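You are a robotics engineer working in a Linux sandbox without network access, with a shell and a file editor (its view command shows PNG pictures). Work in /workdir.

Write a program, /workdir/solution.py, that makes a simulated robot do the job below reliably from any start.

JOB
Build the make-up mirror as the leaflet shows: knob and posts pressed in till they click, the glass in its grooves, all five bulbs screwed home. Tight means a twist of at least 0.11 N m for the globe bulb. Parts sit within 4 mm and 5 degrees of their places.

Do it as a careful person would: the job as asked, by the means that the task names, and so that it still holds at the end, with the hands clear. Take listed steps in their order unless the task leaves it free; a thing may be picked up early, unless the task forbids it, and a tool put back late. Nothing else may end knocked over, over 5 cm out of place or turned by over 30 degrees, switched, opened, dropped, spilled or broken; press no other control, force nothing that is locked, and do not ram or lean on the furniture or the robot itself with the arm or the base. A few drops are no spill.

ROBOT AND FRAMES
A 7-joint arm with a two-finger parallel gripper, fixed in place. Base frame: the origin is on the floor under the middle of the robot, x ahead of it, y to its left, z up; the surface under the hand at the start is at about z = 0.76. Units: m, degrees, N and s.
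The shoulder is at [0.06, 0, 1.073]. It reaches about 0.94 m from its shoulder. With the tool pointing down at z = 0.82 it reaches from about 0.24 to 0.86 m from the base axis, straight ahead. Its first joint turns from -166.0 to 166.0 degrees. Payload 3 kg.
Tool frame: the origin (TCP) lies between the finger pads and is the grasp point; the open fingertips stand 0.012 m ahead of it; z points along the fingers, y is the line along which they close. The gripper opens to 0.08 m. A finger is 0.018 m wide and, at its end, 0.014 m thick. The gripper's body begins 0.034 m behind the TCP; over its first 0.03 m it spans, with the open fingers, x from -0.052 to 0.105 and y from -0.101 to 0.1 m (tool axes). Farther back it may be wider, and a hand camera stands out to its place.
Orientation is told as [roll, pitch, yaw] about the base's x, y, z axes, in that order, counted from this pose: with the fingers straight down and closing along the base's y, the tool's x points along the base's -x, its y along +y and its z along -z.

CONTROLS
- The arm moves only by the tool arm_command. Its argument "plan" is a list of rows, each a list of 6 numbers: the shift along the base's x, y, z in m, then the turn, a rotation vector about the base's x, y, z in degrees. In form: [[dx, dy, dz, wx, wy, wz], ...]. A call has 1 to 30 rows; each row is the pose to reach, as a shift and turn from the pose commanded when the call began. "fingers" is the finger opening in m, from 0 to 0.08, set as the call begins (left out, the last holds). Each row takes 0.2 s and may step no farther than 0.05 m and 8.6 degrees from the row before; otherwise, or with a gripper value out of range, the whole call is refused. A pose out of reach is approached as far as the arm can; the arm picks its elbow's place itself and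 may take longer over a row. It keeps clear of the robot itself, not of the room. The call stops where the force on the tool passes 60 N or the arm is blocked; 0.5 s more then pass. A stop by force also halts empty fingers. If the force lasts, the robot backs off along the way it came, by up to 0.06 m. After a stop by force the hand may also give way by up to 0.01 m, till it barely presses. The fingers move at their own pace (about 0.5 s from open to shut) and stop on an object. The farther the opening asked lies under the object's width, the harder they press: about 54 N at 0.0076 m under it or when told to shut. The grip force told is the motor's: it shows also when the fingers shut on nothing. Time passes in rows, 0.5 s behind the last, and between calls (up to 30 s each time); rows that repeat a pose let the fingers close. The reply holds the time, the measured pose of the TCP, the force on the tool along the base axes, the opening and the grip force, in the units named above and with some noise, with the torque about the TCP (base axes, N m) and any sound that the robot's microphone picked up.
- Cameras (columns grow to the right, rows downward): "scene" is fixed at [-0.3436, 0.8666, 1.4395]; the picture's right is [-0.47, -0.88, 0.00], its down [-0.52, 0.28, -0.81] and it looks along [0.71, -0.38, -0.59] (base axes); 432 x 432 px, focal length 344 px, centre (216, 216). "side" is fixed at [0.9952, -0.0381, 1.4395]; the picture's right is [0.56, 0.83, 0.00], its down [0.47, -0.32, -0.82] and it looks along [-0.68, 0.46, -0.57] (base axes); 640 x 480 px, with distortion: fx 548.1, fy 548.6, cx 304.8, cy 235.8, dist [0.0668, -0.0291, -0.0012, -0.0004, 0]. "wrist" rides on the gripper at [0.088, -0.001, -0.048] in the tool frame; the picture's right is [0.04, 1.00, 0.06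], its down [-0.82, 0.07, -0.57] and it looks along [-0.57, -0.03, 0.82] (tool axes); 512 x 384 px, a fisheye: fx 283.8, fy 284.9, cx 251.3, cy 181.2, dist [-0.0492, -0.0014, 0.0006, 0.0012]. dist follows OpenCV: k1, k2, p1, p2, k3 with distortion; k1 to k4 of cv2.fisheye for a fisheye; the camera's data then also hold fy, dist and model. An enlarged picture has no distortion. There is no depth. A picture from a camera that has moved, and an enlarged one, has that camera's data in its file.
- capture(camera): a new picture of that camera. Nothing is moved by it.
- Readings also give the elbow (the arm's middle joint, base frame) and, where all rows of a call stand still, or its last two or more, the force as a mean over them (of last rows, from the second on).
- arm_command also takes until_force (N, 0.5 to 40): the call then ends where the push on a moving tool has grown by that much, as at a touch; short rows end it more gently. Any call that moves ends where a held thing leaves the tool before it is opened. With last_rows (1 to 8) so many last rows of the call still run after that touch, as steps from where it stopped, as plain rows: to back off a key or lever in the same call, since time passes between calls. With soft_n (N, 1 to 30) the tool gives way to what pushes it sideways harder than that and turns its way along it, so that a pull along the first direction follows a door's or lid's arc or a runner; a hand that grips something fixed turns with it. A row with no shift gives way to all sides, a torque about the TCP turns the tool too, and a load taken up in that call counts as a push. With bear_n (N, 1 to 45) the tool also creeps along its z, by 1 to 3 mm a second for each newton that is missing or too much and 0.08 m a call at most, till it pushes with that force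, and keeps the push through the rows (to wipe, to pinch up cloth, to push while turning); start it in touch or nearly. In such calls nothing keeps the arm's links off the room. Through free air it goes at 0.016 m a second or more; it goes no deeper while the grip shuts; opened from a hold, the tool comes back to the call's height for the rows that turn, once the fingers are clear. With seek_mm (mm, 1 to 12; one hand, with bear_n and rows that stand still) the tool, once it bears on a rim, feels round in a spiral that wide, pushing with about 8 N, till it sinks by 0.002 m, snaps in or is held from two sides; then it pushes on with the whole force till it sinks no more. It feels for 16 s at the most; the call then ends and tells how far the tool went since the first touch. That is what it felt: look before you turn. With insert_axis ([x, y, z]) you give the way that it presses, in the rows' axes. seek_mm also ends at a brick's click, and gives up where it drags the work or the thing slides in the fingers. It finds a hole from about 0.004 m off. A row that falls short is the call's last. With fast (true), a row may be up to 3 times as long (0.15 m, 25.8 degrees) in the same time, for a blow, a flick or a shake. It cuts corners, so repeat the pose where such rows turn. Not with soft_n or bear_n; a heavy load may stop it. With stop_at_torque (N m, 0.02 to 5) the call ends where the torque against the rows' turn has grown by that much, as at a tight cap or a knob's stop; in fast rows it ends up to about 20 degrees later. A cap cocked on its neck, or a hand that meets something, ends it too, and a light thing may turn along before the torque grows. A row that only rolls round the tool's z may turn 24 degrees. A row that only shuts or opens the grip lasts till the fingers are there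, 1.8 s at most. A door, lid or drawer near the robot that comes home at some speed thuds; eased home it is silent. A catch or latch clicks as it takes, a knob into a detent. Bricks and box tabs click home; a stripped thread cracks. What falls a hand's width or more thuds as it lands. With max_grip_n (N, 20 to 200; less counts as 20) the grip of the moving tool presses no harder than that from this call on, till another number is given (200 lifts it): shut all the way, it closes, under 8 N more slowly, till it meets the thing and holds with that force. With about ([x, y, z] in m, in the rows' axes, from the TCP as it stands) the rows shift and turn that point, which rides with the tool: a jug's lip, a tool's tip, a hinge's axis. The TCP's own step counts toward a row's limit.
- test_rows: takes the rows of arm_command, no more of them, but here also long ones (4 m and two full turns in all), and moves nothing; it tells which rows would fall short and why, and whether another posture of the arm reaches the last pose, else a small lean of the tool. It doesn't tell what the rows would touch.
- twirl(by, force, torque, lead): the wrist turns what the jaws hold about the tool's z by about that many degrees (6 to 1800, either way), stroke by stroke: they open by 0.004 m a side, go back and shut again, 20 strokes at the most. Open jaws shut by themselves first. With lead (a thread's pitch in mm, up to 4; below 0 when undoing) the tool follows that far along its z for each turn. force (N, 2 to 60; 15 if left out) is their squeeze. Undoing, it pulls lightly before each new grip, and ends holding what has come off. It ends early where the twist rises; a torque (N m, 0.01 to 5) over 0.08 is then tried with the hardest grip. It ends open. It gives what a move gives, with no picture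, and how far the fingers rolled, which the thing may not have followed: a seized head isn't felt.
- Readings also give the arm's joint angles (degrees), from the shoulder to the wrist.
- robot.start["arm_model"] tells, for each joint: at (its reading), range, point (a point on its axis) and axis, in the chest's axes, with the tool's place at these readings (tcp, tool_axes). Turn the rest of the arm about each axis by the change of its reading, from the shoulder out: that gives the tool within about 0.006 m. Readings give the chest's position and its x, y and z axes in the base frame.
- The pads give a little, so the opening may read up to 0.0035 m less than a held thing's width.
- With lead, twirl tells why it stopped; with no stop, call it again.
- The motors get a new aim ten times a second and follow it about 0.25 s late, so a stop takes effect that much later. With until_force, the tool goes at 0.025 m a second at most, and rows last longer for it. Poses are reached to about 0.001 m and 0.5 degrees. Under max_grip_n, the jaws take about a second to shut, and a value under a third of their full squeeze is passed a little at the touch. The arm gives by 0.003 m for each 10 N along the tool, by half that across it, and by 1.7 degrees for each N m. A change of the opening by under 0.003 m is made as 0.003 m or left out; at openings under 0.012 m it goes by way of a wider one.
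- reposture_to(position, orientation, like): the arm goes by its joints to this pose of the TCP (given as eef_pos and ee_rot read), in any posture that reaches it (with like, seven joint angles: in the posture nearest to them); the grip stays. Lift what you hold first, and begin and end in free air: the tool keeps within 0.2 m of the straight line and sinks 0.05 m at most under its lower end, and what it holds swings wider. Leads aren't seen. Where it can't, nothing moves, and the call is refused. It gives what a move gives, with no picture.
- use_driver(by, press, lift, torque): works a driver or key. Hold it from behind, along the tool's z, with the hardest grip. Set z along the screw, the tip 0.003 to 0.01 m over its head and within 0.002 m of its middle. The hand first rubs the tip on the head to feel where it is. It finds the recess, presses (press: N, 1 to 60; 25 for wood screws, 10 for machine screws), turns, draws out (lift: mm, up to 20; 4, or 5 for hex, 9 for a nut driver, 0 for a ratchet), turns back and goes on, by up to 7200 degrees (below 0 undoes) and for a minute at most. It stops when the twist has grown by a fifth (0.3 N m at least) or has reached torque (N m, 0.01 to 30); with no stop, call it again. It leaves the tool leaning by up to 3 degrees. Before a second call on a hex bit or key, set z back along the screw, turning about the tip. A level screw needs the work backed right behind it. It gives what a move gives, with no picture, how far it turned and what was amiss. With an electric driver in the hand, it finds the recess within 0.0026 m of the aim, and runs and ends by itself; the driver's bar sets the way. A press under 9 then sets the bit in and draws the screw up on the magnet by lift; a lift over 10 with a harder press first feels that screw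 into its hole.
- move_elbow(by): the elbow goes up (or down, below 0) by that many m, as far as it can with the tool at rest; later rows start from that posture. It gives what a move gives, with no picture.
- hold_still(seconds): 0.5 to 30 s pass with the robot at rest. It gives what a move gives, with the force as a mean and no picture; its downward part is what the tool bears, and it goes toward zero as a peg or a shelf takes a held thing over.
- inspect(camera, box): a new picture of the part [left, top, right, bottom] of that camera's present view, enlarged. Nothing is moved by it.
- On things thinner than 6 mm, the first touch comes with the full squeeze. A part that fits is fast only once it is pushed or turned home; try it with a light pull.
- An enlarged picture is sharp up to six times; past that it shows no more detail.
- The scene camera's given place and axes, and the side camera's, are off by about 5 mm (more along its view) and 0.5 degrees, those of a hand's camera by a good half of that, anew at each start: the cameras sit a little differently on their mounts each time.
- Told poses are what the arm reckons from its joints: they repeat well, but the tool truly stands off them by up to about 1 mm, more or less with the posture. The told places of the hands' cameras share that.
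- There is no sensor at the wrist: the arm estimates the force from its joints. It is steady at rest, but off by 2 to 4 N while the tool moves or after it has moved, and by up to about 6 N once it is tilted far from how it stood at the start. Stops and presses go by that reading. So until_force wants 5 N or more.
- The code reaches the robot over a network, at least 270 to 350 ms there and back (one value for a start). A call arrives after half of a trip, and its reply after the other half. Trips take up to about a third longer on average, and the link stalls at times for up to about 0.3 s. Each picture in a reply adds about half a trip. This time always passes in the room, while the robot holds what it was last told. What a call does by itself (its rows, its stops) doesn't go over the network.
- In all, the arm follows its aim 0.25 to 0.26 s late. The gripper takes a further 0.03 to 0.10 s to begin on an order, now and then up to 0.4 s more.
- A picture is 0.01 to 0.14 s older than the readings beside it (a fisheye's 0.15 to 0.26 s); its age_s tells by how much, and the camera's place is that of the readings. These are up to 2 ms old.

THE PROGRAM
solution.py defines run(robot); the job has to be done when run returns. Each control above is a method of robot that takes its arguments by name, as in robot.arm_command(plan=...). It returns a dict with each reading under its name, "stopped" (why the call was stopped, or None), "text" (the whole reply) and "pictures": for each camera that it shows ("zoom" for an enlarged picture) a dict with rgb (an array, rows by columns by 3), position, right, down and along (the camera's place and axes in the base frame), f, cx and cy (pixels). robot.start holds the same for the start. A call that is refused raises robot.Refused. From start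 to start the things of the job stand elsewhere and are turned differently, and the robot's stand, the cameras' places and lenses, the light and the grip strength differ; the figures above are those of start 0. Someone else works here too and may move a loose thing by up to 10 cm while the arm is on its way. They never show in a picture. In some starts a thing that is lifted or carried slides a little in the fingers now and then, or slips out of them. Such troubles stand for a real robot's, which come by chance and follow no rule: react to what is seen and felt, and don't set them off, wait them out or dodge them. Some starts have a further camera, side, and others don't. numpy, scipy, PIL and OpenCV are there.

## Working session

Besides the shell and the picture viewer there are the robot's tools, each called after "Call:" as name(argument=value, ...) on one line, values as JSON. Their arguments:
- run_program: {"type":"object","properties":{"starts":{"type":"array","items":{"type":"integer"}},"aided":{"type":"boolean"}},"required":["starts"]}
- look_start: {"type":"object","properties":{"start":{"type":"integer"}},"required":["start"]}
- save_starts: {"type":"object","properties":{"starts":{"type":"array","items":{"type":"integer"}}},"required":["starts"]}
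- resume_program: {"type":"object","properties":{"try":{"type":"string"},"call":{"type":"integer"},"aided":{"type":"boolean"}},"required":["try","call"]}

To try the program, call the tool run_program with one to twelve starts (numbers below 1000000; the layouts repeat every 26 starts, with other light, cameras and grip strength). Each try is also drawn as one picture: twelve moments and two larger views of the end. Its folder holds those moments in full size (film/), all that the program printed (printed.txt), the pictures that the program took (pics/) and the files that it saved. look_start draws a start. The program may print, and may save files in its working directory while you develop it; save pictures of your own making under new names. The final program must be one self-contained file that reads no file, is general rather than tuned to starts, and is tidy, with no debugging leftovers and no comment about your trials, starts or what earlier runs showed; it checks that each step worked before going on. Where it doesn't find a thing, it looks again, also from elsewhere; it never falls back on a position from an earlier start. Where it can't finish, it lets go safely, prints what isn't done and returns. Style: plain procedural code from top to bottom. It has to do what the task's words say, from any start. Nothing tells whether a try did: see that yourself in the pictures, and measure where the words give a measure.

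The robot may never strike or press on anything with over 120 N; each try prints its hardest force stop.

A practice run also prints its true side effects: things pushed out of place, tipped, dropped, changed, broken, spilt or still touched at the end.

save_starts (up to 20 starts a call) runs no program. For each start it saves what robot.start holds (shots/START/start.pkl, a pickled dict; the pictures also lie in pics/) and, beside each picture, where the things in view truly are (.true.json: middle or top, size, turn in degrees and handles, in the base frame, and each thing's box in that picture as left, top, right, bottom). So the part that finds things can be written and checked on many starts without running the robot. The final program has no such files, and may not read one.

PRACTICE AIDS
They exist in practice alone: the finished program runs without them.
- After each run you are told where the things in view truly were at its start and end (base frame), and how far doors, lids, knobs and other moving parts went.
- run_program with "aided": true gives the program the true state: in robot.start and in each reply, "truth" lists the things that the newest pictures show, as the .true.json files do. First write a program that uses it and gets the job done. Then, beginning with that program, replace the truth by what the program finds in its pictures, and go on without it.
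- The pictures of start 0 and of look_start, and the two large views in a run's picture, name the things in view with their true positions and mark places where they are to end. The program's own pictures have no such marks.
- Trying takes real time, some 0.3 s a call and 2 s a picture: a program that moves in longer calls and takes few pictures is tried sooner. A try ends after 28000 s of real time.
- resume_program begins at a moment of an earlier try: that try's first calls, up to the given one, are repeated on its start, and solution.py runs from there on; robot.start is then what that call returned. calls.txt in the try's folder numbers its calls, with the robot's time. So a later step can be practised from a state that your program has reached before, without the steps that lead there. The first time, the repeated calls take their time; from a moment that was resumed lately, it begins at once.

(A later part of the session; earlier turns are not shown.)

```bash
cd /workdir
cp -r src bak/src_10; cat src/j_steps.py src/k_run.py
```

```text
# ------------------------------------------------------------------ the leaflet's steps

def see_seat(kind, point, axes):
    """Measures where the mirror stands, on the parts that make up a seat."""
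    hosts = {'knob': ['base'], 'post': ['base'], 'bulb': ['rail']}.get(kind, ['post 1', 'post 2'])
    mouths = [seat_at(point + HANDLING[kind]['depth'] * EZ)[0]]
    if len(hosts) > 1:
        mouths = [on_part(PLACE[host], POST[2] * EZ) for host in hosts]
    rims = np.vstack([ring(mouth + MM * EZ, 0.013, 4)[:, :3] for mouth in mouths])
    go_and_see(hosts[0], rims, axes, 0.17 if kind in ('knob', 'bulb') else 0.24)
    changes = []
    for host, mouth in zip(hosts, mouths):
        views = pictures_of(host, PLACE[host])
        if len(hosts) == 1:
            views.append(close_view(mouth, 0.04))
        lean = 0.3 * (len(hosts) - 1)
        pose, match = refit(host, views, PLACE[host], [3, 3, 0.3, lean, lean, 1.5])
        print('   seat:', host, loc(pose, PLACE[host]), '%.2f' % match)  #D
        if match < 0.5:
            raise LookupError('the mirror is not where it was')
        changes.append(compose(pose, inverse(PLACE[host])))
    found = [change[0] + change[1] @ mouth for change, mouth in zip(changes, mouths)]
    yaw = turn_of(changes[0][1])[2]
    if len(hosts) > 1:
        yaw = heading(found[1] - found[0]) - heading(mouths[1] - mouths[0])
    shift = (np.mean(found, axis=0) - np.mean(mouths, axis=0)) * [1, 1, 0]
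    move_mirror(shifted(spun(PLACE['base'], yaw, np.mean(mouths, axis=0)), shift))


def see_rail(socket, play):
    """Measures the mirror once more, on the rail round a socket, from where the hand is.
    Tells whether enough of it showed."""
    views = [close_view(socket, radius) for radius in (0.11, 0.05)]
    pose, match = refit('rail', views, PLACE['rail'], play, (socket, LEVEL))
    print('   rail', loc(pose, PLACE['rail']), '%.2f' % match)  #D
    if match > 0.55:
        base = compose(pose, compose(inverse(PLACE['rail']), PLACE['base']))
        move_mirror((np.r_[base[0][:2], PLACE['base'][0][2]], base[1]))
    return match > 0.55


def put_in(name, point):
    """Takes a part to its seat, and presses it home if it is one that clicks."""
    kind = kind_of(name)
    depth = HANDLING[kind]['depth'] * KIT['scale'] * MM
    if is_fallen_post(name):
        set_aside(name)
    if not ARM['held'] and not pick_up(name, seat_at(point)):
        work_loose(name, seat_at(point))
    if best_twin(name, seat_at(point), ARM['grip'], obstacles())[0] == np.inf:
        set_aside(name)
        raise RuntimeError(f'the {kind} needs another grip')
    checkpoint(name + ' held')  #D
    axes = way_into(seat_at(point))[1] @ ARM['grip'][1].T
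    see_seat(kind, point, pointing_down(axes) if kind == 'bulb' else axes)
    seat = hover_over(seat_at(point), depth)
    if kind == 'bulb':
        see_rail(seat_at(point - 30 * EZ)[0], [0.9, 0.9, 0.9, 0, 0, 0.3])
        feel_into((seat_at(point)[0], seat[1]), depth)
    else:
        lower_into(seat, depth)
    if HANDLING[kind]['push']:
        press(HANDLING[kind]['push'])
    let_go()
    note_fitted(name, point)


def offset_of(name):
    """Looks at a fitted part. Gives how far it is from its seat along the base's axes, in mm."""
    lean = 6 if kind_of(name) == 'bulb' else 0.7
    views = pictures_of(name, PLACE[name])
    pose, match = refit(name, views, PLACE[name], [1, 1, 2, lean, lean, 0.7])
    print('   offset', name, loc(pose, PLACE[name]), '%.2f' % match, vs_truth(name, pose))  #D
    if match < 0.3:
        del KIT['fitted'][name]
        raise LookupError(f'the {kind_of(name)} is not to be seen in its seat')
    return compose(inverse(PLACE[name]), pose)[0] / MM


def come_over(name, height, width, yaws):
    """Brings the hand, pointing down and turned by one of these angles against the mirror, over a
    fitted part. Gives its pose at that height on the part."""
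    see_seat(kind_of(name), KIT['fitted'][name], pointing_down(ARM['aim'][1]))
    tools = [(on_part(PLACE[name], height * EZ), PLACE['base'][1] @ tool_axes(yaw)) for yaw in yaws]
    return come_to(tools, width, f'over the {kind_of(name)}', name)


def press_on_top(name):
    """Presses a part home with the shut fingertips."""
    tool = come_over(name, SIZES[kind_of(name)][2] + 12, 0, range(0, 360, 15))
    offset_of(name)
    creep(shifted(tool, -3 * MM * EZ))
    press(HARDEST_PUSH)
    glide(backed(ARM['aim'], 0.045), 0.012)
    set_fingers(0.08)


def twist(degrees, torque):
    """Turns the bulb between the fingers. Tells whether the twist rose to this torque."""
    reply = ARM['robot'].twirl(by=degrees, force=12, torque=torque, lead=PITCH)
    note(reply)
    print('   twirl', degrees, torque, 'z %.1f' % (1000 * ARM['pose'][0][2]), ARM['force'], str(reply['stopped'])[-24:], reply['fingers rolled'], ARM['joints'][6], 'w %.0f t %.0f' % (ARM['width'] * 1000, reply['time_s']), spin_truth())  #D
    if ARM['width'] < GLOBE * MM:
        raise LookupError('the bulb is not between the fingers')
    return 'rose to the torque' in str(reply['stopped'])


def screw_in(tool):
    """Turns a bulb stroke by stroke, each from this pose. Tells whether it seated."""
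    for _ in range(14):
        if twist(STROKE, SEATING_TORQUE):
            return True
        tool = shifted(tool, -PITCH * STROKE / 360 * MM * EZ)
        glide(tool)
    return False


def screw_home(name):
    """Screws a bulb in. It is tightened by the shortest turns, as the mirror may turn along."""
    width = (2 * GLOBE * KIT['scale'] + HANDLING['bulb']['extra']) * MM
    tool = come_over(name, HANDLING['bulb']['grip'], width, (STROKE / 2, STROKE / 2 + 180))
    tool = shifted(tool, (offset_of(name)[2] - 1) * MM * EZ)
    if not edge_in(tool):
        raise RuntimeError('the fingers met something beside the bulb')
    checkpoint(name + ' in socket')  #D
    if name in KIT['screwed'] or screw_in(tool):
        KIT['screwed'].add(name)
        PLACE[name] = seat_at(KIT['fitted'][name] - THREAD * EZ)
    margins = [0.025] * 5 + [0.005] * 2
    tight = name in KIT['screwed'] and any(twist(6, TIGHT_TORQUE + margin) for margin in margins)
    glide(backed(ARM['aim'], 0.07), 0.015)
    see_rail(on_part(PLACE[name], -30 * EZ), [1, 1, 0.5, 0, 0, 3])
    if not tight:
        KIT['screwed'].discard(name)
        raise RuntimeError('the bulb did not get tight')


def make_fast(name):
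    """Sees to it that a fitted part is all the way home."""
    kind = kind_of(name)
    if kind == 'bulb':
        screw_home(name)
    elif kind in ('knob', 'post') and 'snap' not in ARM['heard']:
        press_on_top(name)
        if 'snap' not in ARM['heard']:
            raise RuntimeError(f'the {kind} did not click')
    elif kind == 'glass':
        face(name, tool_axes(heading(PLACE['base'][1][:, 1]), -10))
    if offset_of(name)[2] > 2.5:
        raise RuntimeError(f'the {kind} stands too high')
    KIT['fast'].add(name)
    KIT['troubles'] = 0
    checkpoint(name + ' fast')  #D
# ------------------------------------------------------------------ the whole job

def next_part(kind, waiting):
    """The farthest empty seat for a kind of part, and the part that is handiest for it.
    Where a bulb waits to be fetched, the part is taken from near it to the seat far from it."""
    focus = PLACE[waiting[0]][0] if waiting else ARM['shoulder']
    point = max(vacant(kind), key=lambda point: length(seat_at(point)[0] - focus))
    if ARM['held']:
        return ARM['held'], point
    if not loose_parts(kind):
        raise LookupError(f'no {kind} is to be seen')
    seat = seat_at(point)
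    near = focus if waiting else seat[0]
    for _ in range(4):
        cost, name = min((cost_with({}, name, seat) + 10 * length(PLACE[name][0] - near), name)
                         for name in loose_parts(kind))
        if cost < np.inf:
            break
        make_room(name, seat)
    return name, point


def build():
    """Does what is left of the leaflet's steps, in their order."""
    for name in set(KIT['fitted']) - KIT['fast']:
        face(name, ARM['aim'][1])
        make_fast(name)
    for kind in SEATS:
        while vacant(kind):
            if ARM['held'] and kind_of(ARM['held']) != kind:
                set_aside(ARM['held'])
            if not KIT['surveyed']:
                survey()
            waiting = clear_back() if kind in ('post', 'glass', 'rail') and not ARM['held'] else []
            if kind == 'post' and len(vacant(kind)) == 2 and not ARM['held']:
                draw_near()
            name, point = next_part(kind, waiting)
            put_in(name, point)
            make_fast(name)


def get_clear():
    """Finds out whether a part is still in the hand, and backs away from the work."""
    note(ARM['robot'].hold_still(seconds=1))
    if ARM['held'] and ARM['width'] < 0.3 * ARM['gripped']:
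        ARM['held'], KIT['surveyed'] = None, False
    if not ARM['held']:
        set_fingers(min(ARM['width'] + 0.008, 0.08))
    for _ in range(8 if ARM['held'] else 3):
        if not PLACE or leeway([ARM['aim']], ARM['width'], obstacles(), bool(ARM['held']))[0] > 12:
            break
        creep(shifted(ARM['aim'], 0.02 * (EZ if ARM['held'] else -ARM['aim'][1][:, 2])), 0.002, 8)


def withdraw(home):
    """Puts down what is still in the hand and goes back to where the arm began."""
    try:
        get_clear()
        if ARM['held']:
            set_aside(ARM['held'])
        if PLACE:
            travel(home)
    except (LookupError, RuntimeError, ARM['robot'].Refused) as trouble:
        print(f'While withdrawing: {trouble}')
        if ARM['held']:
            creep(shifted(ARM['aim'], (TABLE_HEIGHT - ARM['aim'][0][2]) * EZ))
            let_go()


def keep_building():
    """Builds on after any trouble, till the mirror is done or one part has had all its tries."""
    while KIT['troubles'] < TRIES:
        try:
            if KIT['troubles']:
                get_clear()
            if not KIT['surveyed']:
                survey()
                checkpoint('survey')  #D
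            if ARM['held'] and KIT['troubles'] % 3 == 0:  # for a new grip
                set_aside(ARM['held'])
            build()
            break
        except (LookupError, RuntimeError, ARM['robot'].Refused) as trouble:
            print(f'Trouble: {trouble}')
            if type(trouble) in (KeyError, IndexError): import traceback; print(traceback.format_exc())  #D
            KIT['troubles'] += 1
            if isinstance(trouble, LookupError) or KIT['troubles'] % 2 == 0:
                KIT['surveyed'] = False
            checkpoint('TROUBLE')  #D


def run(robot):
    """Builds the mirror, takes the hand away and tells what is not done."""
    wake(robot)
    home = shifted(ARM['pose'], 0.08 * EZ)
    keep_building()
    withdraw(home)
    undone = [name for name in PARTS if name not in KIT['fast']]
    print('Not done: ' + ', '.join(undone) if undone else 'The mirror is built.')
```

```bash
cd /workdir; cat src/h_hand.py
```

```text
# ------------------------------------------------------------------ measuring parts closely

# For each kind, the middles (x toward the camera) and radii of the pictures that it is measured in.
SPOTS = {'base': [(BASE[2] * EZ, 135)],
         'knob': [(9 * EZ, 32)],
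         'post': [(145 * EZ, 30), (40 * EZ, 50)],
         'fallen post': [(145 * EZ, 30), (10 * EZ, 30)],
         'glass': [(80 * EZ, 120), ([80, 0, 105], 28), ([85, 0, 10], 28)],
         'rail': [(25 * EZ, 140), ([60, 0, 25], 40)],
         'bulb': [(-8 * EZ, 48)]}


def pictures_of(name, pose):
    """Enlarged pictures of a part, from where the hand is."""
    side = [np.sign((compose(ARM['pose'], ARM['camera'])[0] - pose[0]) @ pose[1][:, 0]), 1, 1]
    spots = SPOTS['fallen post' if is_fallen_post(name) else kind_of(name)]
    return [close_view(on_part(pose, np.multiply(middle, side)), radius * MM)
            for middle, radius in spots]


def refit(name, views, pose, play, pivot=None):
    """Fits a part from several poses within its play, and again round the best while it gains."""
    screens, drawing = screens_but(name), drawing_of(name)
    hinge = compose(inverse(pose), pivot or (pose[0], LEVEL))
    nudges = [np.zeros(6)] + [size * step for step in np.diag(play) if step.max() >= 1
                              for size in (-2.2, -0.9, 0.9, 2.2)]
    for _ in range(4):
        finds = []
        for nudge in nudges:
            moved = compose(compose(pose, hinge), (nudge[:3] * MM, turn(nudge[3:])))
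            found, match = fit(views, drawing, compose(moved, inverse(hinge)), play,
                               pivot=moved, screens=screens)
            finds.append((found, match - 0.015 * nudge.any()))
        pose, match = ranked(views, drawing, finds, screens)[0]
        if match < finds[0][1] + 0.03:
            break
    show(name, views, (pose, match), drawing)  #D
    return pose, match


def locate(name, views):
    """Measures a loose part near where it was last seen; the last picture has to bear it out."""
    kind, guesses, pivot = kind_of(name), [PLACE[name]], None
    play = {'bulb': [3, 3, 2, 6, 6, 8], 'knob': [3, 3, 0.5, 0, 0, 0],
            'post': [2, 2, 1, 0.7, 0.7, 4]}.get(kind, [3, 3, 0.5, 0, 0, 1.5])
    if kind == 'glass' and KIT['clipped']:  # it may lean in its clips
        play[3], pivot = 2.5, (on_part(PLACE[name], GLASS[2] * EZ), PLACE[name][1])
    if kind == 'post':
        guesses.append((PLACE[name][0], PLACE[name][1] @ turn(90 * EZ)))
    if is_fallen_post(name):  # either end may be its top
        play, pivot = [2, 2, 3, 1, 1, 2], box_of(name, PLACE[name])[:2]
        guesses += [(on_part(pose, POST[2] * EZ), pose[1] @ turn(180 * EX)) for pose in guesses]
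    finds = [refit(name, views, guess, play, pivot) for guess in guesses]
    pose = best_of(finds)[0]
    _, match = fit(views[-1:], drawing_of(name), pose, [0.5] * 6, (1, 0.7),
                   screens=screens_but(name))
    print('   locate', name, loc(pose), 'change', loc(pose, PLACE[name]), '%.2f' % match, np.array([f[1] for f in finds]) if len(finds) > 2 else '')  #D
    if match < 0.35:
        raise LookupError(f'the {kind} is not where it was')
    PLACE[name] = pose


def face(name, axes):
    """Brings the camera to where it sees the whole of a part."""
    kind = kind_of(name)
    set_fingers(0.08)
    go_and_see(name, on_part(PLACE[name], skin_of(kind)[::17]), axes, 0.15 + SPOTS[kind][0][1] * MM)


def look_in_hand(earlier=()):
    """Measures how the held part sits between the fingers, where it may have slid.
    Earlier pictures of it count as well."""
    name, pose = ARM['held'], compose(ARM['pose'], ARM['grip'])
    views = pictures_of(name, pose)
    views = [dict(view, told=views[0]['told'], screens=hand_screens(ARM['pose'], laden=False))
             for view in [*earlier, *views]]
    play = {'bulb': [2, 0.4, 2, 4, 5, 4],
            'glass': [1, 0.4, 0.3, 0.5, 1, 0.5]}.get(kind_of(name), [2, 0.4, 2, 0.5, 2, 0.5])
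    found, match = refit(name, views, pose, play, ARM['pose'])
    if match < 0.7:
        wider = refit(name, views, pose, np.multiply(play, [2, 1, 2.5, 1, 2, 1]), ARM['pose'])
        found, match = best_of([(found, match + 0.03), wider])
    print('   in hand', name, loc(found, pose), '%.2f' % match, vs_truth(name, found))  #D
    if match < 0.25:
        raise RuntimeError(f'the {kind_of(name)} is not to be seen in the fingers')
    ARM['grip'] = compose(inverse(ARM['pose']), found)


# ------------------------------------------------------------------ choosing grips
# A grasp is a pose of the tool at a part; a grip is the part's pose in the tool's frame.

# For each kind: how high it is gripped, what the fingers open beyond its width and how deep it
# goes into its seat (mm), the squeeze and the push in that grip (N), and the turns about its own
# axis after which it is the same.
ANY_WAY = range(0, 360, 15)
HANDLING = {
    'knob': dict(grip=16.0, extra=12, depth=11.45, squeeze=200, push=22, twins=ANY_WAY),
    'post': dict(grip=141.0, extra=18, depth=20.7, squeeze=200, push=45, twins=(0, 180)),
    'glass': dict(grip=109.0, extra=20, depth=134.3, squeeze=200, push=0, twins=(0, 180)),
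    'rail': dict(grip=14.5, extra=12, depth=11.1, squeeze=200, push=15, twins=(0, 180)),
    'bulb': dict(grip=4.0, extra=10, depth=7.5, squeeze=25, push=0, twins=ANY_WAY)}


def span_of(name, grip):
    """From where to where a part reaches between the pads."""
    points = on_part(grip, skin_of(kind_of(name)))
    across = points[np.abs(points[:, [0, 2]]).max(1) < 10 * MM, 1]
    return np.array([across.min(initial=0), across.max(initial=0)])


def opening_for(name, grip):
    return min(np.ptp(span_of(name, grip)) + HANDLING[kind_of(name)]['extra'] * MM, 0.08)


def backed(tool, distance):
    return shifted(tool, -distance * tool[1][:, 2])


def bulb_grasps(bulb, steps, extra):
    """Across the globe, best with the cap toward the camera; or else from end to end."""
    yaw, pitch, roll = grid(*map(range, (0, -30, -20), (360, 61, 21), steps)).reshape(-1, 3).T
    angles = np.c_[roll, pitch, yaw + heading(bulb[1][:, 2])]
    tools = Rotation.from_euler('xyz', angles, degrees=True).as_matrix() @ TOOL_DOWN
    caps, costs, grasps = -bulb[1][:, 2] @ tools, extra + (pitch / 35) ** 2 + (roll / 25) ** 2, []
    fingertips = hand_blocks(0.044)[[0, 3]].swapaxes(0, 1)
    for axes, cap, cost, lean in zip(tools, caps, costs, tilt_of(caps @ turn(15 * EY))):
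        if abs(cap[1]) < 0.75 and cap[2] > -0.75:
            aside = 4 * np.sign(cap[0]) * (abs(cap[1]) > 0.6)  # keeps the fingers off the neck
            cost += lean / 25 + 5 * abs(cap[1]) + 5 * (cap[0] < -0.1) + abs(aside)
            for globe in np.array([[aside, 0, short] for short in (0, 3, 6)]):
                if box_gaps(globe + np.outer([14, 19, 25], cap), *fingertips).min() > 10:
                    grasps.append((cost + globe[2] / 2.5, (bulb[0] - axes @ globe * MM, axes)))
        elif abs(cap[1]) > 0.88 and abs(cap[0]) < 0.37 and cap[2] < 0.33:
            middle = axes @ [16 * cap[0], 16 * cap[1] - 5.5 * np.sign(cap[1]), 0] * MM
            grasps.append((cost + 8 + 30 * (1 - abs(cap[1])), (bulb[0] + middle, axes)))
    return grasps


def fallen_post_grasps(post):
    """Anywhere along a lying post, above its axis, so that the fingertips stay off the ground."""
    choices = grid(range(0, 360, 90), range(-90, 91, 5), range(141, 60, -15), [4, 7]).reshape(-1, 4)
    grasps = []
    for yaw, pitch, height, above in choices:
        axes, rest = post[1] @ tool_axes(yaw, pitch), POST[2] - height
        if axes[2, 2] < -0.5 and rest * np.cos(np.radians(pitch)) < 25:
            point = on_part(post, height * EZ) + above * MM * EZ
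            grasps.append((abs(pitch) / 12 + above / 4 + abs(height - 110) / 30, (point, axes)))
    return grasps


def grasps_of(name):
    """The grasps of a part, each with a cost for how awkward it is."""
    kind, part = kind_of(name), PLACE[name]
    if kind == 'bulb':
        return bulb_grasps(part, (10, 10, 10), 0) + bulb_grasps(part, (7, 2, 8), 9)
    if is_fallen_post(name):
        return fallen_post_grasps(part)
    yaws = range(0, 360, {'knob': 15, 'post': 90}.get(kind, 180))
    shifts, grasps = {'glass': [-9], 'rail': [0, -28, 28, -52, 52]}.get(kind, [0]), []
    for yaw, pitch, shift in grid(yaws, range(-80, 81, 5), shifts).reshape(-1, 3):
        point = HANDLING[kind]['grip'] * EZ + shift * turn(yaw * EZ)[:, 0]
        grasps.append((abs(pitch) / 12 + abs(shift) / 30,
                       (on_part(part, point), part[1] @ tool_axes(yaw, pitch))))
    return grasps


def failures_at(tool):
    """How often a grasp like this one could not be reached."""
    return sum(length(tool[0] - other[0]) < 0.015 and abs(tool[1][:, 1] @ other[1][:, 1]) > 0.91
               for other in KIT['failed'])


def tightness(tools, widths, around, rise):
    """A cost for how tight it is at these poses, and behind and above them."""
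    widths = np.broadcast_to(widths, len(tools))
    room = leeway(tools, widths, around)
    for others in ([backed(tool, 0.02) for tool in tools], [backed(tool, 0.04) for tool in tools],
                   [shifted(tool, rise * EZ) for tool in tools]):
        left = np.flatnonzero(room > 1)
        if len(left):
            poses = [others[k] for k in left]
            room[left] = np.minimum(room[left], leeway(poses, widths[left], around))
    return np.where(room > 1, 14 / np.maximum(room, 1), np.inf)


def come_to(tools, width, where, *skipped):
    """Brings the hand to just short of the roomiest of some poses, and gives that one."""
    wound_up = np.abs(postures(tools)[0][:, 6] + 100)  # the last joint needs room to screw
    costs = tightness(tools, width, obstacles(*skipped), 0.04) + wound_up / 50
    if costs.min() == np.inf:
        raise RuntimeError(f'there is no room {where}')
    set_fingers(width)
    travel(backed(tools[costs.argmin()], 0.04))
    return tools[costs.argmin()]


def best_twin(name, seat, grip, around):
    """Which way round to put a part into its seat, held like that: the cost and its pose."""
    how = HANDLING[kind_of(name)]
    seats = [spun(seat, yaw) for yaw in (ANY_WAY if is_lying(name) else how['twins'])]
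    tools = [compose(pose, inverse(grip)) for pose in seats]
    costs = tightness(tools, opening_for(name, grip), around, (how['depth'] + 15) * MM)
    angles, slack = postures(tools)
    costs += np.abs(angles[:, 6] + 10) / 300 + 10 / np.maximum(slack, 1)
    return costs.min(), seats[costs.argmin()]


def best_grasp(name, seat):
    """The grasp that suits both the place where a part lies and its seat: its cost and pose."""
    grasps = [(cost + 8 * failures_at(tool), tool) for cost, tool in grasps_of(name)]
    grasps.sort(key=lambda grasp: grasp[0])
    around, best, at_seat = obstacles(name), (np.inf, None), {}
    for first in range(0, len(grasps), 60):
        costs, tools = zip(*grasps[first:first + 60])
        if costs[0] + 3 > best[0]:
            break
        grips = [compose(inverse(tool), PLACE[name]) for tool in tools]
        widths = [opening_for(name, grip) for grip in grips]
        costs = costs + tightness(tools, widths, around, 0 if is_lying(name) else LIFT)
        for index in np.argsort(costs):
            if costs[index] + 0.7 < best[0]:
                hold = first + index
                if kind_of(name) in ('knob', 'bulb'):  # round: only the hand's lean counts
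                    hold = tuple(np.round(12 * grips[index][1] @ seat[1][2]))
                if hold not in at_seat:
                    at_seat[hold] = best_twin(name, seat, grips[index], around)[0]
                if costs[index] + at_seat[hold] < best[0]:
                    best = costs[index] + at_seat[hold], tools[index]
    return best


def grasp_for(name, seat):
    _, grasp = best_grasp(name, seat)
    if grasp is None:
        raise RuntimeError(f'there is no room to grip the {kind_of(name)}')
    print('   grasp', name, '%.1f' % _, loc((grasp[0], grasp[1] @ TOOL_DOWN)))  #D
    return grasp


def way_into(seat):
    """The held part's pose in a seat, turned so that the hand has the most room."""
    cost, pose = best_twin(ARM['held'], seat, ARM['grip'], obstacles())
    if cost == np.inf:
        raise RuntimeError(f"there is no room to put the {kind_of(ARM['held'])} down")
    return pose


# ------------------------------------------------------------------ handling

def check_hold():
    if ARM['width'] < 0.3 * ARM['gripped']:
        raise LookupError(f"the {kind_of(ARM['held'])} has slipped out of the fingers")


def line_up(name, seat):
    """Looks at a part from aside and from just short of its grasp, till the two agree.
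    Gives the grasp."""
    kind = kind_of(name)
    face(name, turn(40 * EZ) @ grasp_for(name, seat)[1])
    views = pictures_of(name, PLACE[name])
    locate(name, views)
    for _ in range(3):
        planned = grasp_for(name, seat)
        grip = compose(inverse(planned), PLACE[name])
        set_fingers(opening_for(name, grip))
        try:
            travel(backed(planned, 0.04))
        except RuntimeError:
            KIT['failed'].append(planned)
            raise
        views.append(close_view(planned[0], min(SPOTS[kind][0][1] * MM, 0.06)))
        locate(name, views)
        grasp = compose(PLACE[name], inverse(grip))
        if kind == 'bulb':
            turned = length(swing(planned[1] @ grip[1][:, 2], PLACE[name][1][:, 2]))
            grasp = PLACE[name][0] - planned[1] @ grip[0], planned[1]
        else:
            turned = length(turn_of(grasp[1] @ planned[1].T))
        if length(grasp[0] - planned[0]) < 2 * MM and turned < 6:
            break
    return grasp


def take_hold(name, seat):
    """Grips a part, and checks by the fingers' opening that they hold it."""
    kind, grasp = kind_of(name), line_up(name, seat)
    if not (edge_in(backed(grasp, 0.025)) and edge_in(grasp)):
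        KIT['failed'].append(grasp)
        raise RuntimeError(f'the fingers met something beside the {kind}')
    set_fingers(0, HANDLING[kind]['squeeze'])
    width = np.ptp(span_of(name, compose(inverse(grasp), PLACE[name])))
    print('   gripped %.1f of %.1f' % (ARM['width'] * 1000, width * 1000), 'off', (ARM['pose'][0] - grasp[0]) * 1000, ARM['force'])  #D
    if abs(ARM['width'] + MM - width) > max(3.5 * MM, 0.16 * width) or ARM['width'] < MM:
        raise RuntimeError(f'the fingers missed the {kind}')
    ARM.update(held=name, grip=compose(inverse(ARM['pose']), PLACE[name]), gripped=ARM['width'])


def pull_up():
    """Raises the held part, too gently to lift the board. Tells whether it came along."""
    name = ARM['held']
    way = PLACE[name][1][:, 2] if kind_of(name) == 'post' else EZ
    goal = backed(ARM['aim'], LIFT) if is_lying(name) else shifted(ARM['aim'], LIFT * way)
    came = creep(goal, 1.5 * MM, 8) or creep(goal, 1.5 * MM, 8)
    check_hold()
    return came


def let_go():
    """Opens the fingers a little and backs away from the part."""
    name, ARM['held'] = ARM['held'], None
    PLACE[name], width = compose(ARM['pose'], ARM['grip']), ARM['width']
    if name == 'glass':  # it settles between the fingers before they leave it
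        set_fingers(width + 3.2 * MM)
        follow([ARM['aim']] * 10)
    set_fingers(min(width + (HANDLING[kind_of(name)]['extra'] + 1) * MM, 0.08))
    glide(backed(ARM['aim'], 0.045), 0.012)


def pick_up(name, seat):
    """Grips a part and lifts it. Tells whether it came; if not, it is left where it is."""
    take_hold(name, seat)
    if pull_up():
        return True
    creep(compose(PLACE[name], inverse(ARM['grip'])), 1.5 * MM)
    let_go()
    return False


def gap_to(seat):
    return (compose(ARM['pose'], ARM['grip'])[0] - seat[0])[2] / MM


def hover_over(seat, depth):
    """Brings the held part over a seat and measures it there. Gives its pose in that seat."""
    seat, earlier = way_into(seat), []
    tool = compose(shifted(seat, (depth + 0.02) * EZ), inverse(ARM['grip']))
    if ARM['held'] == 'glass':  # from another place it mirrors other edges, but its own stay
        travel(shifted(tool, 0.03 * EZ))
        earlier = pictures_of('glass', compose(ARM['pose'], ARM['grip']))
    travel(tool)
    check_hold()
    look_in_hand(earlier)
    return seat


def sink_to(seat):
    """Goes straight down till the held part rests. Tells whether it is in its seat then."""
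    if gap_to(seat) < 12 or creep(shifted(ARM['aim'], -(gap_to(seat) - 8) * MM * EZ)):
        creep(shifted(ARM['aim'], -(gap_to(seat) + 6) * MM * EZ), 0.002)
    check_hold()
    print('   lowered', ARM['held'], loc(compose(ARM['pose'], ARM['grip']), seat), ARM['force'], ARM['heard'])  #D
    if gap_to(seat) < -4.5 and not ARM['stopped']:
        raise LookupError(f"there is nothing under the {kind_of(ARM['held'])}")
    return gap_to(seat) < (12 if ARM['held'] == 'glass' else 4) or 'snap' in ARM['heard']


def lower_into(seat, depth):
    """Lowers the held part into its seat, and feels for the way in where it meets the rim."""
    tool, ARM['heard'] = compose(seat, inverse(ARM['grip'])), ''
    glide(shifted(tool, (depth + 0.015) * EZ), 0.01)
    creep(shifted(tool, (depth + 0.003) * EZ))
    miss = (compose(ARM['pose'], ARM['grip'])[0] - seat[0]) * [1, 1, 0]
    entered = not depth or creep(shifted(tool, (depth - 0.005) * EZ - 0.5 * miss), 0.002)
    if entered and sink_to(seat):
        return
    if depth:
        print('   on the rim at %.1f' % gap_to(seat))  #D
        note(ARM['robot'].arm_command(plan=[[0] * 6] * 3, bear_n=10, seek_mm=3,
                                      insert_axis=[0, 0, -1]))
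    if not sink_to(seat):
        raise RuntimeError(f"the {kind_of(ARM['held'])} did not go all the way down")


def feel_into(seat, depth):
    """Lowers the held bulb into its socket, lightly, as a push could lever the rail off its posts.
    Where it meets the rim, it tries again a little to each side."""
    tool = compose(seat, inverse(ARM['grip']))
    sides = turn(heading(tool[1][:, 1]) * EZ)[:, :2] * MM
    for aside in ((0, 0), (0, 1.5), (0, -1.5), (1.5, 0), (-1.5, 0), (0, 3), (0, -3)):
        aim = shifted(tool, sides @ aside)
        glide(shifted(aim, (depth + 0.003) * EZ), 0.005)
        miss = (ARM['pose'][0] - aim[0]) * [1, 1, 0]
        creep(shifted(aim, -0.5 * miss), 1.5 * MM)
        check_hold()
        print('   felt', aside, loc(compose(ARM['pose'], ARM['grip']), seat), ARM['force'])  #D
        if gap_to(seat) < 3.3:
            return
    raise RuntimeError('the bulb did not go into its socket')


def press(limit):
    """Pushes straight down, harder and harder, till a click or till the limit in N."""
    start = ARM['pose']
    for _ in range(20):
        if 'snap' in ARM['heard'] or ARM['force'][2] > limit:
            break
        drift = (ARM['pose'][0] - start[0]) * [1, 1, 0]
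        skew = turn_of(ARM['pose'][1] @ start[1].T)
        upright = ARM['aim'][0] - drift, turn(-skew) @ ARM['aim'][1]
        follow([shifted(upright, -deeper * MM * EZ) for deeper in (0.7, 1.4, 2, 2.5, 2.5)])
        if start[0][2] - ARM['pose'][0][2] > 2.8 * MM:
            break
    print('   pressed', (ARM['pose'][0] - start[0]) * 1000, ARM['force'], ARM['heard'])  #D
    follow([ARM['pose']] * 2)
```

```bash
cd /workdir; cat src/a_head.py src/b_arm.py
```

```text
"""Builds the make-up mirror: knob, two posts, glass, bulb rail and five bulbs.

A pose is a pair (position in m, 3 x 3 matrix of axes) in the base frame. The drawings of
the parts are in mm; they are scaled by the kit's size, which is measured on the mirror base.
"""
import functools

import cv2
import numpy as np
from scipy import ndimage
from scipy.spatial import cKDTree
from scipy.spatial.transform import Rotation

MM = 0.001
EX, EY, EZ = np.eye(3)
LEVEL = np.eye(3)
TOOL_DOWN = np.diag([-1.0, 1.0, -1.0])
TABLE_HEIGHT = 0.76  # roughly; the true height is measured
SEATING_TORQUE, TIGHT_TORQUE = 0.06, 0.11  # N m
HARDEST_PUSH = 52    # N
STROKE = 108         # degrees; in a wider turn the open fingers would catch on the next bulb
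LIFT = 0.026         # takes any part out of its holder
TRIES = 8            # for each part
PARTS = ['knob', 'post 1', 'post 2', 'glass', 'rail', *(f'bulb {k}' for k in range(1, 6))]

ARM = {}    # the robot, its last readings and what it holds
KIT = {}    # the kit's size and the surroundings
PLACE = {}  # the last seen pose of each part, by name


# ------------------------------------------------------------------ geometry

def unit(vector):
    return vector / np.maximum(np.linalg.norm(vector, axis=-1, keepdims=True), 1e-12)


def length(vector):
    return float(np.linalg.norm(vector))


def turn(vector):
    """The matrix of a rotation vector in degrees."""
    return cv2.Rodrigues(np.radians(np.asarray(vector, float)))[0]


def turn_of(matrix):
    return Rotation.from_matrix(matrix).as_rotvec(degrees=True)


def swing(start, end):
    """The shortest rotation vector that takes one direction to another."""
    across = np.cross(start, end)
    return unit(across) * np.degrees(np.arctan2(length(across), start @ end))


def heading(vector):
    return np.degrees(np.arctan2(vector[..., 1], vector[..., 0]))


def wrapped(angle, low=-180.0):
    return (angle - low) % 360 + low


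def compose(outer, inner):
    return outer[0] + outer[1] @ inner[0], outer[1] @ inner[1]


def inverse(pose):
    back = np.linalg.inv(pose[1])
    return -back @ pose[0], back


def shifted(pose, shift):
    return pose[0] + shift, pose[1]


def spun(pose, yaw, point=None):
    """A pose turned about the vertical through a point, or through itself."""
    point = pose[0] if point is None else point
    return point + turn(yaw * EZ) @ (pose[0] - point), turn(yaw * EZ) @ pose[1]


def tilt_of(direction):
    return np.degrees(np.arccos(np.clip(direction[..., 2], -1, 1)))


def on_part(pose, points):
    """Points of a part's drawing, in the base frame."""
    return pose[0] + np.asarray(points, float) @ pose[1].T * (KIT['scale'] * MM)


def tool_axes(yaw, pitch=0.0, roll=0.0):
    return turn(yaw * EZ) @ turn(pitch * EY) @ turn(roll * EX) @ TOOL_DOWN


def pointing_down(axes):
    return turn(swing(axes[:, 2], -EZ)) @ axes


def grid(*ranges):
    """All combinations of some values, along the last axis."""
    return np.stack(np.meshgrid(*ranges, indexing='ij'), axis=-1).astype(float)
# ------------------------------------------------------------------ arm

def note(reply, aim=None):
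    """Keeps a reply's readings. Tells whether the call ran to its end."""
    roll, pitch, yaw = reply['ee_rot']
    pose = np.array(reply['eef_pos']), tool_axes(yaw, pitch, roll)
    whole = not reply['stopped'] and 'out of reach' not in reply['text']
    ARM.update(pose=pose, aim=pose, width=reply['width'], force=np.array(reply['ft_force']),
               joints=np.array(reply['joint angles']), stopped=reply['stopped'])
    ARM['heard'] += str(reply.get('heard', ''))
    if aim is not None and whole:
        error = pose[0] - aim[0]
        skew = turn_of(pose[1] @ aim[1].T)
        loaded = length(ARM['force']) > 8
        share = 0.0 if loaded else 0.3 if length(error) < 1.5 * MM and length(skew) < 1 else 1.0
        ARM['aim'] = aim[0] + share * error, turn(share * skew) @ aim[1]
    return whole


def as_rows(poses):
    position, axes = ARM['aim']
    return [np.r_[p - position, turn_of(r @ axes.T)].tolist() for p, r in poses]


def follow(poses, **options):
    """Moves through poses. Tells whether the arm got to the last one."""
    for first in range(0, len(poses), 20):
        part = poses[first:first + 20]
        if not note(ARM['robot'].arm_command(plan=as_rows(part), **options), part[-1]):
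            return False
    return True


def set_fingers(width, squeeze=200):
    follow([ARM['aim']], fingers=float(width), max_grip_n=squeeze)


def linkage(angles):
    """The joints' points and axes and the tool's pose, for rows of joint angles."""
    model = ARM['model']
    axes, shift = np.tile(LEVEL, (len(angles), 1, 1)), np.tile(ARM['chest'], (len(angles), 1))
    points, spins = [], []
    for joint in range(7):
        points.append(axes @ model['point'][joint] + shift)
        spins.append(axes @ model['axis'][joint])
        change = angles[:, joint, None] - model['at'][joint]
        step = Rotation.from_rotvec(spins[-1] * change, degrees=True).as_matrix()
        axes, shift = step @ axes, np.einsum('nij,nj->ni', step, shift - points[-1]) + points[-1]
    return (np.stack(points, 1), np.stack(spins, 1),
            axes @ model['tcp'] + shift, axes @ model['tool_axes'].T)


def postures(poses):
    """Elbow-up joint angles for tool poses, and the degrees left to the nearest limit."""
    positions, axes = (np.array(part) for part in zip(*poses))
    angles = np.tile([0.0, 15, 0, 115, 0, 50, 0], (len(poses), 1))
    angles[:, 0] = heading(positions - ARM['shoulder'])
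    upright = axes @ TOOL_DOWN
    yaw = np.degrees(np.arctan2(upright[:, 1, 0] - upright[:, 0, 1],
                                upright[:, 0, 0] + upright[:, 1, 1]))
    angles[:, 6] = wrapped(angles[:, 0] - yaw, -225)
    for _ in range(25):
        points, spins, tcp, tool = linkage(angles)
        error = np.hstack([positions - tcp, 0.3 * np.radians(turn_of(axes @ tool.swapaxes(1, 2)))])
        effect = np.concatenate([np.cross(spins, tcp[:, None] - points), 0.3 * spins], axis=2)
        damped = effect.swapaxes(1, 2) @ effect + 2e-4 * np.eye(6)
        change = np.degrees(effect @ np.linalg.solve(damped, error[..., None]))[..., 0]
        angles += change / np.maximum(1, np.abs(change).max(1, keepdims=True) / 15)
    low, high = ARM['model']['range'].T.copy()
    low[3] = 34  # the elbow is straight a little below this
    slack = np.minimum(angles - low, high - angles).min(1)
    return angles, np.where(np.abs(error).max(1) < MM, slack, -99)


def path(start, end, step=0.04, eased=True):
    """Poses along a straight line, rolling the way round that the last joint allows."""
    angles = postures([start, end])[0]
    if start is ARM['aim']:
        angles[0] = ARM['joints']
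    sweep = wrapped(heading(end[0] - ARM['shoulder']) - heading(start[0] - ARM['shoulder']))
    lean = swing(start[1][:, 2], end[1][:, 2])
    roll = turn_of((turn(lean) @ start[1]).T @ end[1])[2]
    roll = wrapped(roll, angles[1, 6] - angles[0, 6] - sweep - 180)
    rows = max(length(end[0] - start[0]) / step, np.hypot(length(lean), roll) / 8)
    count = max(1, int(np.ceil(rows * (1.5 if eased else 1))))
    shares = np.arange(1, count + 1) / count
    if eased:
        shares = shares ** 2 * (3 - 2 * shares)
    return [(start[0] + s * (end[0] - start[0]), turn(s * lean) @ start[1] @ turn(s * roll * EZ))
            for s in shares]


def raise_elbow():
    """Brings the arm back to the elbow-up posture, in steps that leave the tool at rest."""
    aim = ARM['aim']
    wanted = postures([aim])[0][0]
    angles = Rotation.from_matrix(aim[1] @ TOOL_DOWN).as_euler('xyz', degrees=True)
    steps = round(np.abs(wanted - ARM['joints']).max() / 14)
    for like in np.linspace(ARM['joints'], wanted, steps + 1)[1:]:
        try:
            note(ARM['robot'].reposture_to(position=aim[0].tolist(), orientation=angles.tolist(),
                                           like=like.tolist()), aim)
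        except ARM['robot'].Refused:
            print('   reposture refused', ARM['joints'], wanted)  #D
            return


def glide(pose, step=0.04):
    return follow(path(ARM['aim'], pose, step))


def creep(pose, step=0.004, force=6):
    """Goes slowly toward a pose. Tells whether it got there without touching anything."""
    return follow(path(ARM['aim'], pose, step, eased=False), until_force=force)


def edge_in(pose):
    """Creeps to a pose, and tries once more after a touch, as the force reading is noisy.
    Tells whether it got there."""
    return any(creep(pose) or length(ARM['pose'][0] - pose[0]) < 2 * MM for _ in range(2))


def within_reach(pose):
    """The pose, drawn in or out and turned about the vertical as far as the arm needs it."""
    outward = unit((pose[0] - ARM['shoulder']) * [1, 1, 0])
    changes = grid(np.arange(-15, 8) * 0.02, [0, -25, 25, -50, 50]).reshape(-1, 2)
    changes = changes[np.argsort(np.abs(changes) @ [1, 0.001])]
    poses = [(pose[0] + shift * outward, turn(yaw * EZ) @ pose[1]) for shift, yaw in changes]
    return poses[np.argmax(np.minimum(postures(poses)[1], 12))]
```

```bash
cd /workdir; cat runs/044_start260011/dev.txt | cut -c1-220 | sed -n 1,110p; ls runs/044_start260011 | head -100 | tr '\n' ' '
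```

```text
   base 0.60 (np.float64(1.02167131211322), array([-0.24, -2.37, -1.9 , -0.13, -0.4 ,  0.13]))
g0.61 /0.28 p0.56 p0.52 /0.18    calibrate 0.66 1.0238229050826428 [-0.42 -0.01 -2.31  0.1  -0.4   0.15] [318.17 536.28 757.57]
g0.60 /0.28 r0.49 /0.40 p0.57 p0.53 /0.18 b0.69 b0.65 b0.65 b0.62 b0.57 /0.32 k0.66 /0.48 == survey: call 67, t 132, real 873
   setting aside glass (-278.5 -99.5 -1.3 | -0.0 0.0 68.7) to (-154.0 -85.9 0.0 | -0.0 -0.0 -0.0)
   grasp glass 4.2 (-281.7 -107.9 107.7 | -0.0 0.0 68.7)
   locate glass (-278.7 -99.0 -1.0 | -0.0 -0.0 68.7) change (0.4 0.4 0.3 | -0.0 0.0 -0.1) 0.68 
   grasp glass 4.2 (-282.0 -107.4 108.0 | -0.0 -0.0 68.7)
   locate glass (-278.5 -99.2 -0.4 | -0.0 -0.0 68.7) change (-0.1 -0.2 0.6 | -0.0 -0.0 0.0) 0.79 
   gripped 3.9 of 3.9 off [-0.55 -0.02  0.29] [-0.5  1.9  1.1]
   clips (-0.1 0.0 0.0 | -0.0 0.0 -0.1) 0.50
   in hand glass (-0.7 0.7 -0.0 | 0.2 -0.2 0.1) 0.83 
   lowered glass (-0.0 -0.1 -0.1 | 0.1 -0.0 0.1) [ 0.2  0.  -0.2] 
   locate glass (-154.3 -86.5 -0.6 | -0.0 0.0 -179.7) change (0.3 0.4 -0.5 | -0.1 -0.0 0.3) 0.75 
== glass aside: call 108, t 224, real 1011
   grasp knob 4.5 (-283.9 -36.8 15.9 | -0.0 -0.0 89.4)
   locate knob (-284.3 -36.9 0.1 | -0.0 -0.0 -0.6) change (-0.3 -0.0 0.2 | -0.0 0.0 -0.0) 0.76 
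   grasp knob 4.4 (-284.3 -36.9 16.1 | -0.0 -0.0 89.4)
   locate knob (-284.2 -37.0 0.3 | -0.0 -0.0 -0.6) change (0.1 -0.2 0.2 | 0.0 0.0 -0.0) 0.76 
   gripped 24.1 of 25.2 off [-0.08 -0.11  0.05] [0.6 1.4 0.2]
== knob held: call 123, t 258, real 1041
   seat: base (0.0 0.5 0.1 | -0.0 -0.0 0.0) 0.73
   in hand knob (0.1 0.2 -0.3 | 0.1 -0.0 0.0) 0.85 
   on the rim at 9.6
   lowered knob (-0.3 -0.1 0.8 | 0.2 -0.0 -0.0) [0.  0.1 2.8] 
   pressed [-0.1  0.3 -0.2] [-3.5 -8.1 24.6] 
   seat: base (-0.3 0.4 -0.1 | -0.0 -0.0 0.1) 0.74
   offset knob (-0.2 -0.3 1.1 | 0.2 -0.1 0.0) 0.75 
   pressed [ 0.3  0.6 -1.2] [ -1.2 -13.9  44.5] snap
   offset knob (-0.1 0.2 0.3 | 0.1 -0.2 0.0) 0.72 
== knob fast: call 164, t 329, real 1139
   grasp post 2 1.3 (-174.2 31.9 141.4 | -0.2 0.4 90.5)
   locate post 2 (-175.4 32.5 0.2 | 0.2 0.1 0.1) change (-0.2 1.1 -0.2 | 0.4 -0.3 -0.4) 0.78 
   grasp post 2 1.3 (-175.2 32.1 141.2 | 0.2 0.1 90.1)
   locate post 2 (-175.6 32.8 0.3 | 0.3 0.1 0.1) change (-0.2 0.3 0.1 | 0.1 0.0 -0.0) 0.69 
   gripped 19.4 of 19.5 off [-0.29 -0.12  0.26] [0.5 0.2 0.8]
== post 2 held: call 177, t 387, real 1359
   seat: base (-0.3 0.1 0.5 | 0.0 0.0 -0.3) 0.77
   in hand post 2 (0.2 0.3 0.3 | -0.1 -0.2 -0.1) 0.88 
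   lowered post 2 (-0.2 0.8 1.2 | 0.1 -0.1 -0.3) [ 0.4 -0.6  0.5] 
   pressed [ 0.3  0.  -1.3] [-2.7 -0.8 10.9] snap
   offset post 2 (-0.3 0.1 0.2 | 0.1 -0.0 -0.1) 0.66 
== post 2 fast: call 197, t 415, real 1410
   grasp post 1 1.3 (175.6 31.7 140.9 | -0.0 0.2 179.9)
   locate post 1 (173.6 31.2 0.0 | -0.2 0.1 -0.1) change (-1.5 -0.4 0.1 | -0.2 -0.1 -0.0) 0.86 
   grasp post 1 1.3 (174.0 31.6 141.0 | -0.2 0.1 179.9)
   locate post 1 (173.7 31.2 0.5 | -0.3 0.3 0.0) change (0.1 0.1 0.5 | -0.1 0.1 0.1) 0.75 
   gripped 23.1 of 23.4 off [ 0.44 -0.18  0.17] [ 0.  -0.6 -0.5]
== post 1 held: call 211, t 478, real 1564
   seat: base (-0.0 -0.4 0.3 | -0.0 0.0 -0.0) 0.71
   in hand post 1 (0.5 0.2 -0.0 | 0.1 -0.2 -0.1) 0.79 
   lowered post 1 (-0.6 -0.5 -0.0 | -0.1 -0.0 -0.2) [ 0.9  0.3 -1.9] snap
   pressed [0. 0. 0.] [ 0.9  0.3 -1.9] snap
   offset post 1 (-0.4 -0.3 -0.2 | -0.0 -0.1 -0.2) 0.79 
== post 1 fast: call 230, t 506, real 1606
   grasp glass 2.4 (-144.3 -87.5 108.4 | 0.0 -5.0 -179.5)
   locate glass (-153.7 -87.1 -0.6 | 0.0 0.0 -179.8) change (0.2 -0.5 0.0 | -0.1 0.0 -0.3) 0.76 
   grasp glass 2.5 (-144.6 -87.1 108.4 | 0.1 -5.0 -179.8)
   locate glass (-153.6 -87.2 -1.0 | -0.1 0.0 -179.8) change (-0.0 0.1 -0.4 | 0.2 0.0 0.0) 0.77 
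   gripped 3.9 of 3.9 off [-0.17  0.1   0.14] [ 0.3 -0.5 -1. ]
== glass held: call 243, t 560, real 1750
   seat: post 1 (0.9 -0.6 -0.1 | 0.1 0.1 0.1) 0.67
   seat: post 2 (0.5 0.2 -0.0 | 0.1 -0.2 -0.3) 0.72
   in hand glass (-0.0 0.4 -0.1 | 0.1 -0.0 -0.1) 0.79 
   lowered glass (0.4 0.1 -1.2 | 0.1 -0.1 0.0) [ 1.1  0.4 -2.6] 
   offset glass (-0.6 -0.2 0.5 | 0.2 -0.1 -0.1) 0.87 
== glass fast: call 273, t 605, real 1823
   grasp rail 4.3 (203.7 -143.4 14.8 | -0.0 -0.0 179.7)
   locate rail (255.4 -143.0 0.1 | -0.0 -0.0 -0.1) change (-0.3 0.6 -0.2 | -0.0 -0.0 0.2) 0.87 
   grasp rail 4.5 (307.4 -143.1 14.6 | -0.0 -0.0 -0.1)
   locate rail (255.4 -143.0 0.2 | -0.0 -0.0 -0.1) change (-0.0 0.0 0.0 | -0.0 -0.0 -0.0) 0.81 
   gripped 40.6 of 40.7 off [ 0.11  0.37 -0.29] [1. 0. 2.]
== rail held: call 291, t 677, real 1960
   seat: post 1 (0.6 0.6 -0.0 | 0.2 -0.1 -0.6) 0.64
   seat: post 2 (-0.1 1.1 -0.0 | 0.4 -0.2 -0.4) 0.73
   in hand rail (-1.7 0.5 0.8 | 0.0 0.5 -0.1) 0.81 
   lowered rail (0.4 0.1 0.4 | -0.2 0.5 -0.1) [ 1.3  0.4 -0.1] 
   pressed [ 0.3  0.5 -0.2] [-0.2 -0.4 16.1] 
   offset rail (-1.3 0.6 -0.0 | 0.2 -0.4 -0.2) 0.84 
== rail fast: call 314, t 717, real 2039
   grasp bulb 2 2.1 (255.3 -48.9 41.6 | 9.7 2.5 104.4)
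   locate bulb 2 (255.5 -49.3 42.3 | 0.6 0.9 40.0) change (-0.1 -0.5 0.7 | 3.8 0.6 -0.0) 0.83 
   grasp bulb 2 2.0 (255.5 -49.3 42.3 | -9.9 -1.6 -80.9)
   locate bulb 2 (254.6 -48.7 41.4 | 0.1 0.2 38.6) change (-0.3 1.0 -1.0 | -0.8 -0.3 -1.3) 0.72 
   gripped 33.5 of 34.1 off [-0.11 -0.14  0.17] [ 0.   0.4 -0.9]
== bulb 2 held: call 330, t 773, real 2116
   seat: rail (-1.1 0.3 0.1 | 0.0 -0.0 -0.1) 0.73
   in hand bulb 2 (0.0 0.2 -0.4 | 0.5 0.4 0.4) 0.82 
   rail (-0.2 0.5 -0.3 | -0.0 -0.0 0.0) 0.75
   felt (0, 0) (-0.0 -0.0 3.8 | 0.1 -0.2 -0.1) [-0.8  1.6  0.7]
   felt (0, 1.5) (0.9 0.9 3.8 | -0.2 0.2 -0.1) [-0.1 -0.6  1.5]
   felt (0, -1.5) (-0.6 -1.1 3.6 | -0.1 -0.2 -0.1) [-0.2  0.8  0.3]
   felt (1.5, 0) (1.1 -1.0 3.6 | 0.3 0.2 0.4) [0.6 0.2 1.8]
   felt (-1.5, 0) (-0.6 0.3 3.9 | 0.2 0.1 -0.1) [-1.   1.6  0. ]
   felt (0, 3) (1.4 1.6 4.4 | 0.2 0.4 -0.0) [-2.5  3.  -0.1]
   felt (0, -3) (-2.3 -2.1 3.7 | -0.2 -0.4 -0.2) [ 1.2 -2.8 -3.1]
Trouble: the bulb did not go into its socket
== TROUBLE: call 354, t 817, real 2171
== bulb 2 held: call 356, t 822, real 2177
   seat: rail (2.0 -0.1 0.1 | 0.0 0.0 -0.0) 0.30
Trouble: the mirror is not where it was
== TROUBLE: call 361, t 826, real 2188
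   mirror (0.9 0.1 0.0 | -0.0 -0.0 -0.4) 0.42
b0.61 b0.57 b0.57 b0.54 /0.38 == survey: call 411, t 903, real 2318
== bulb 2 held: call 411, t 903, real 2318
   seat: rail (2.2 2.6 -0.0 | -0.0 0.0 -0.2) 0.11
Trouble: the mirror is not where it was
== TROUBLE: call 417, t 936, real 2351
   mirror (0.3 0.1 0.0 | -0.0 -0.0 -0.0) 0.41
b0.65 b0.59 b0.52 b0.52 /0.32 == survey: call 466, t 1010, real 2461
   setting aside bulb 2 (255.2 -47.5 41.4 | 0.1 0.2 39.1) to (181.0 -132.4 16.9 | 37.6 60.2 39.1)
calls.txt ck_108.pkl ck_123.pkl ck_164.pkl ck_177.pkl ck_197.pkl ck_211.pkl ck_230.pkl ck_243.pkl ck_273.pkl ck_291.pkl ck_314.pkl ck_330.pkl ck_354.pkl ck_356.pkl ck_361.pkl ck_411.pkl ck_417.pkl ck_466.pkl ck_511.pkl ck_518.pkl ck_568.pkl ck_575.pkl ck_621.pkl ck_622.pkl ck_627.pkl ck_631.pkl ck_67.pkl dev.txt f001_glass_76.jpg f002_glass_76.jpg f003_clips_49.jpg f004_glass_82.jpg f005_glass_65.jpg f006_knob_74.jpg f007_knob_74.jpg f008_base_72.jpg f009_knob_84.jpg f010_base_73.jpg f011_knob_74.jpg f012_knob_71.jpg f013_post2_69.jpg f014_post2_34.jpg f015_post2_68.jpg f016_post2_27.jpg f017_base_77.jpg f018_post2_87.jpg f019_post2_66.jpg f020_post1_76.jpg f021_post1_40.jpg f022_post1_71.jpg f023_post1_28.jpg f024_base_71.jpg f025_post1_78.jpg f026_post1_79.jpg f027_glass_71.jpg f028_glass_69.jpg f029_post1_66.jpg f030_post2_72.jpg f031_glass_78.jpg f032_glass_87.jpg f033_rail_71.jpg f034_rail_73.jpg f035_post1_63.jpg f036_post2_73.jpg f037_rail_80.jpg f038_rail_83.jpg f039_bulb2_82.jpg f040_bulb2_73.jpg f041_rail_73.jpg f042_bulb2_82.jpg f043_rail_74.jpg f044_rail_29.jpg f045_rail_11.jpg f046_rail_18.jpg f047_rail_17.jpg f048_rail_12.jpg film film.png log.pkl pics printed.txt solution.py 
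```

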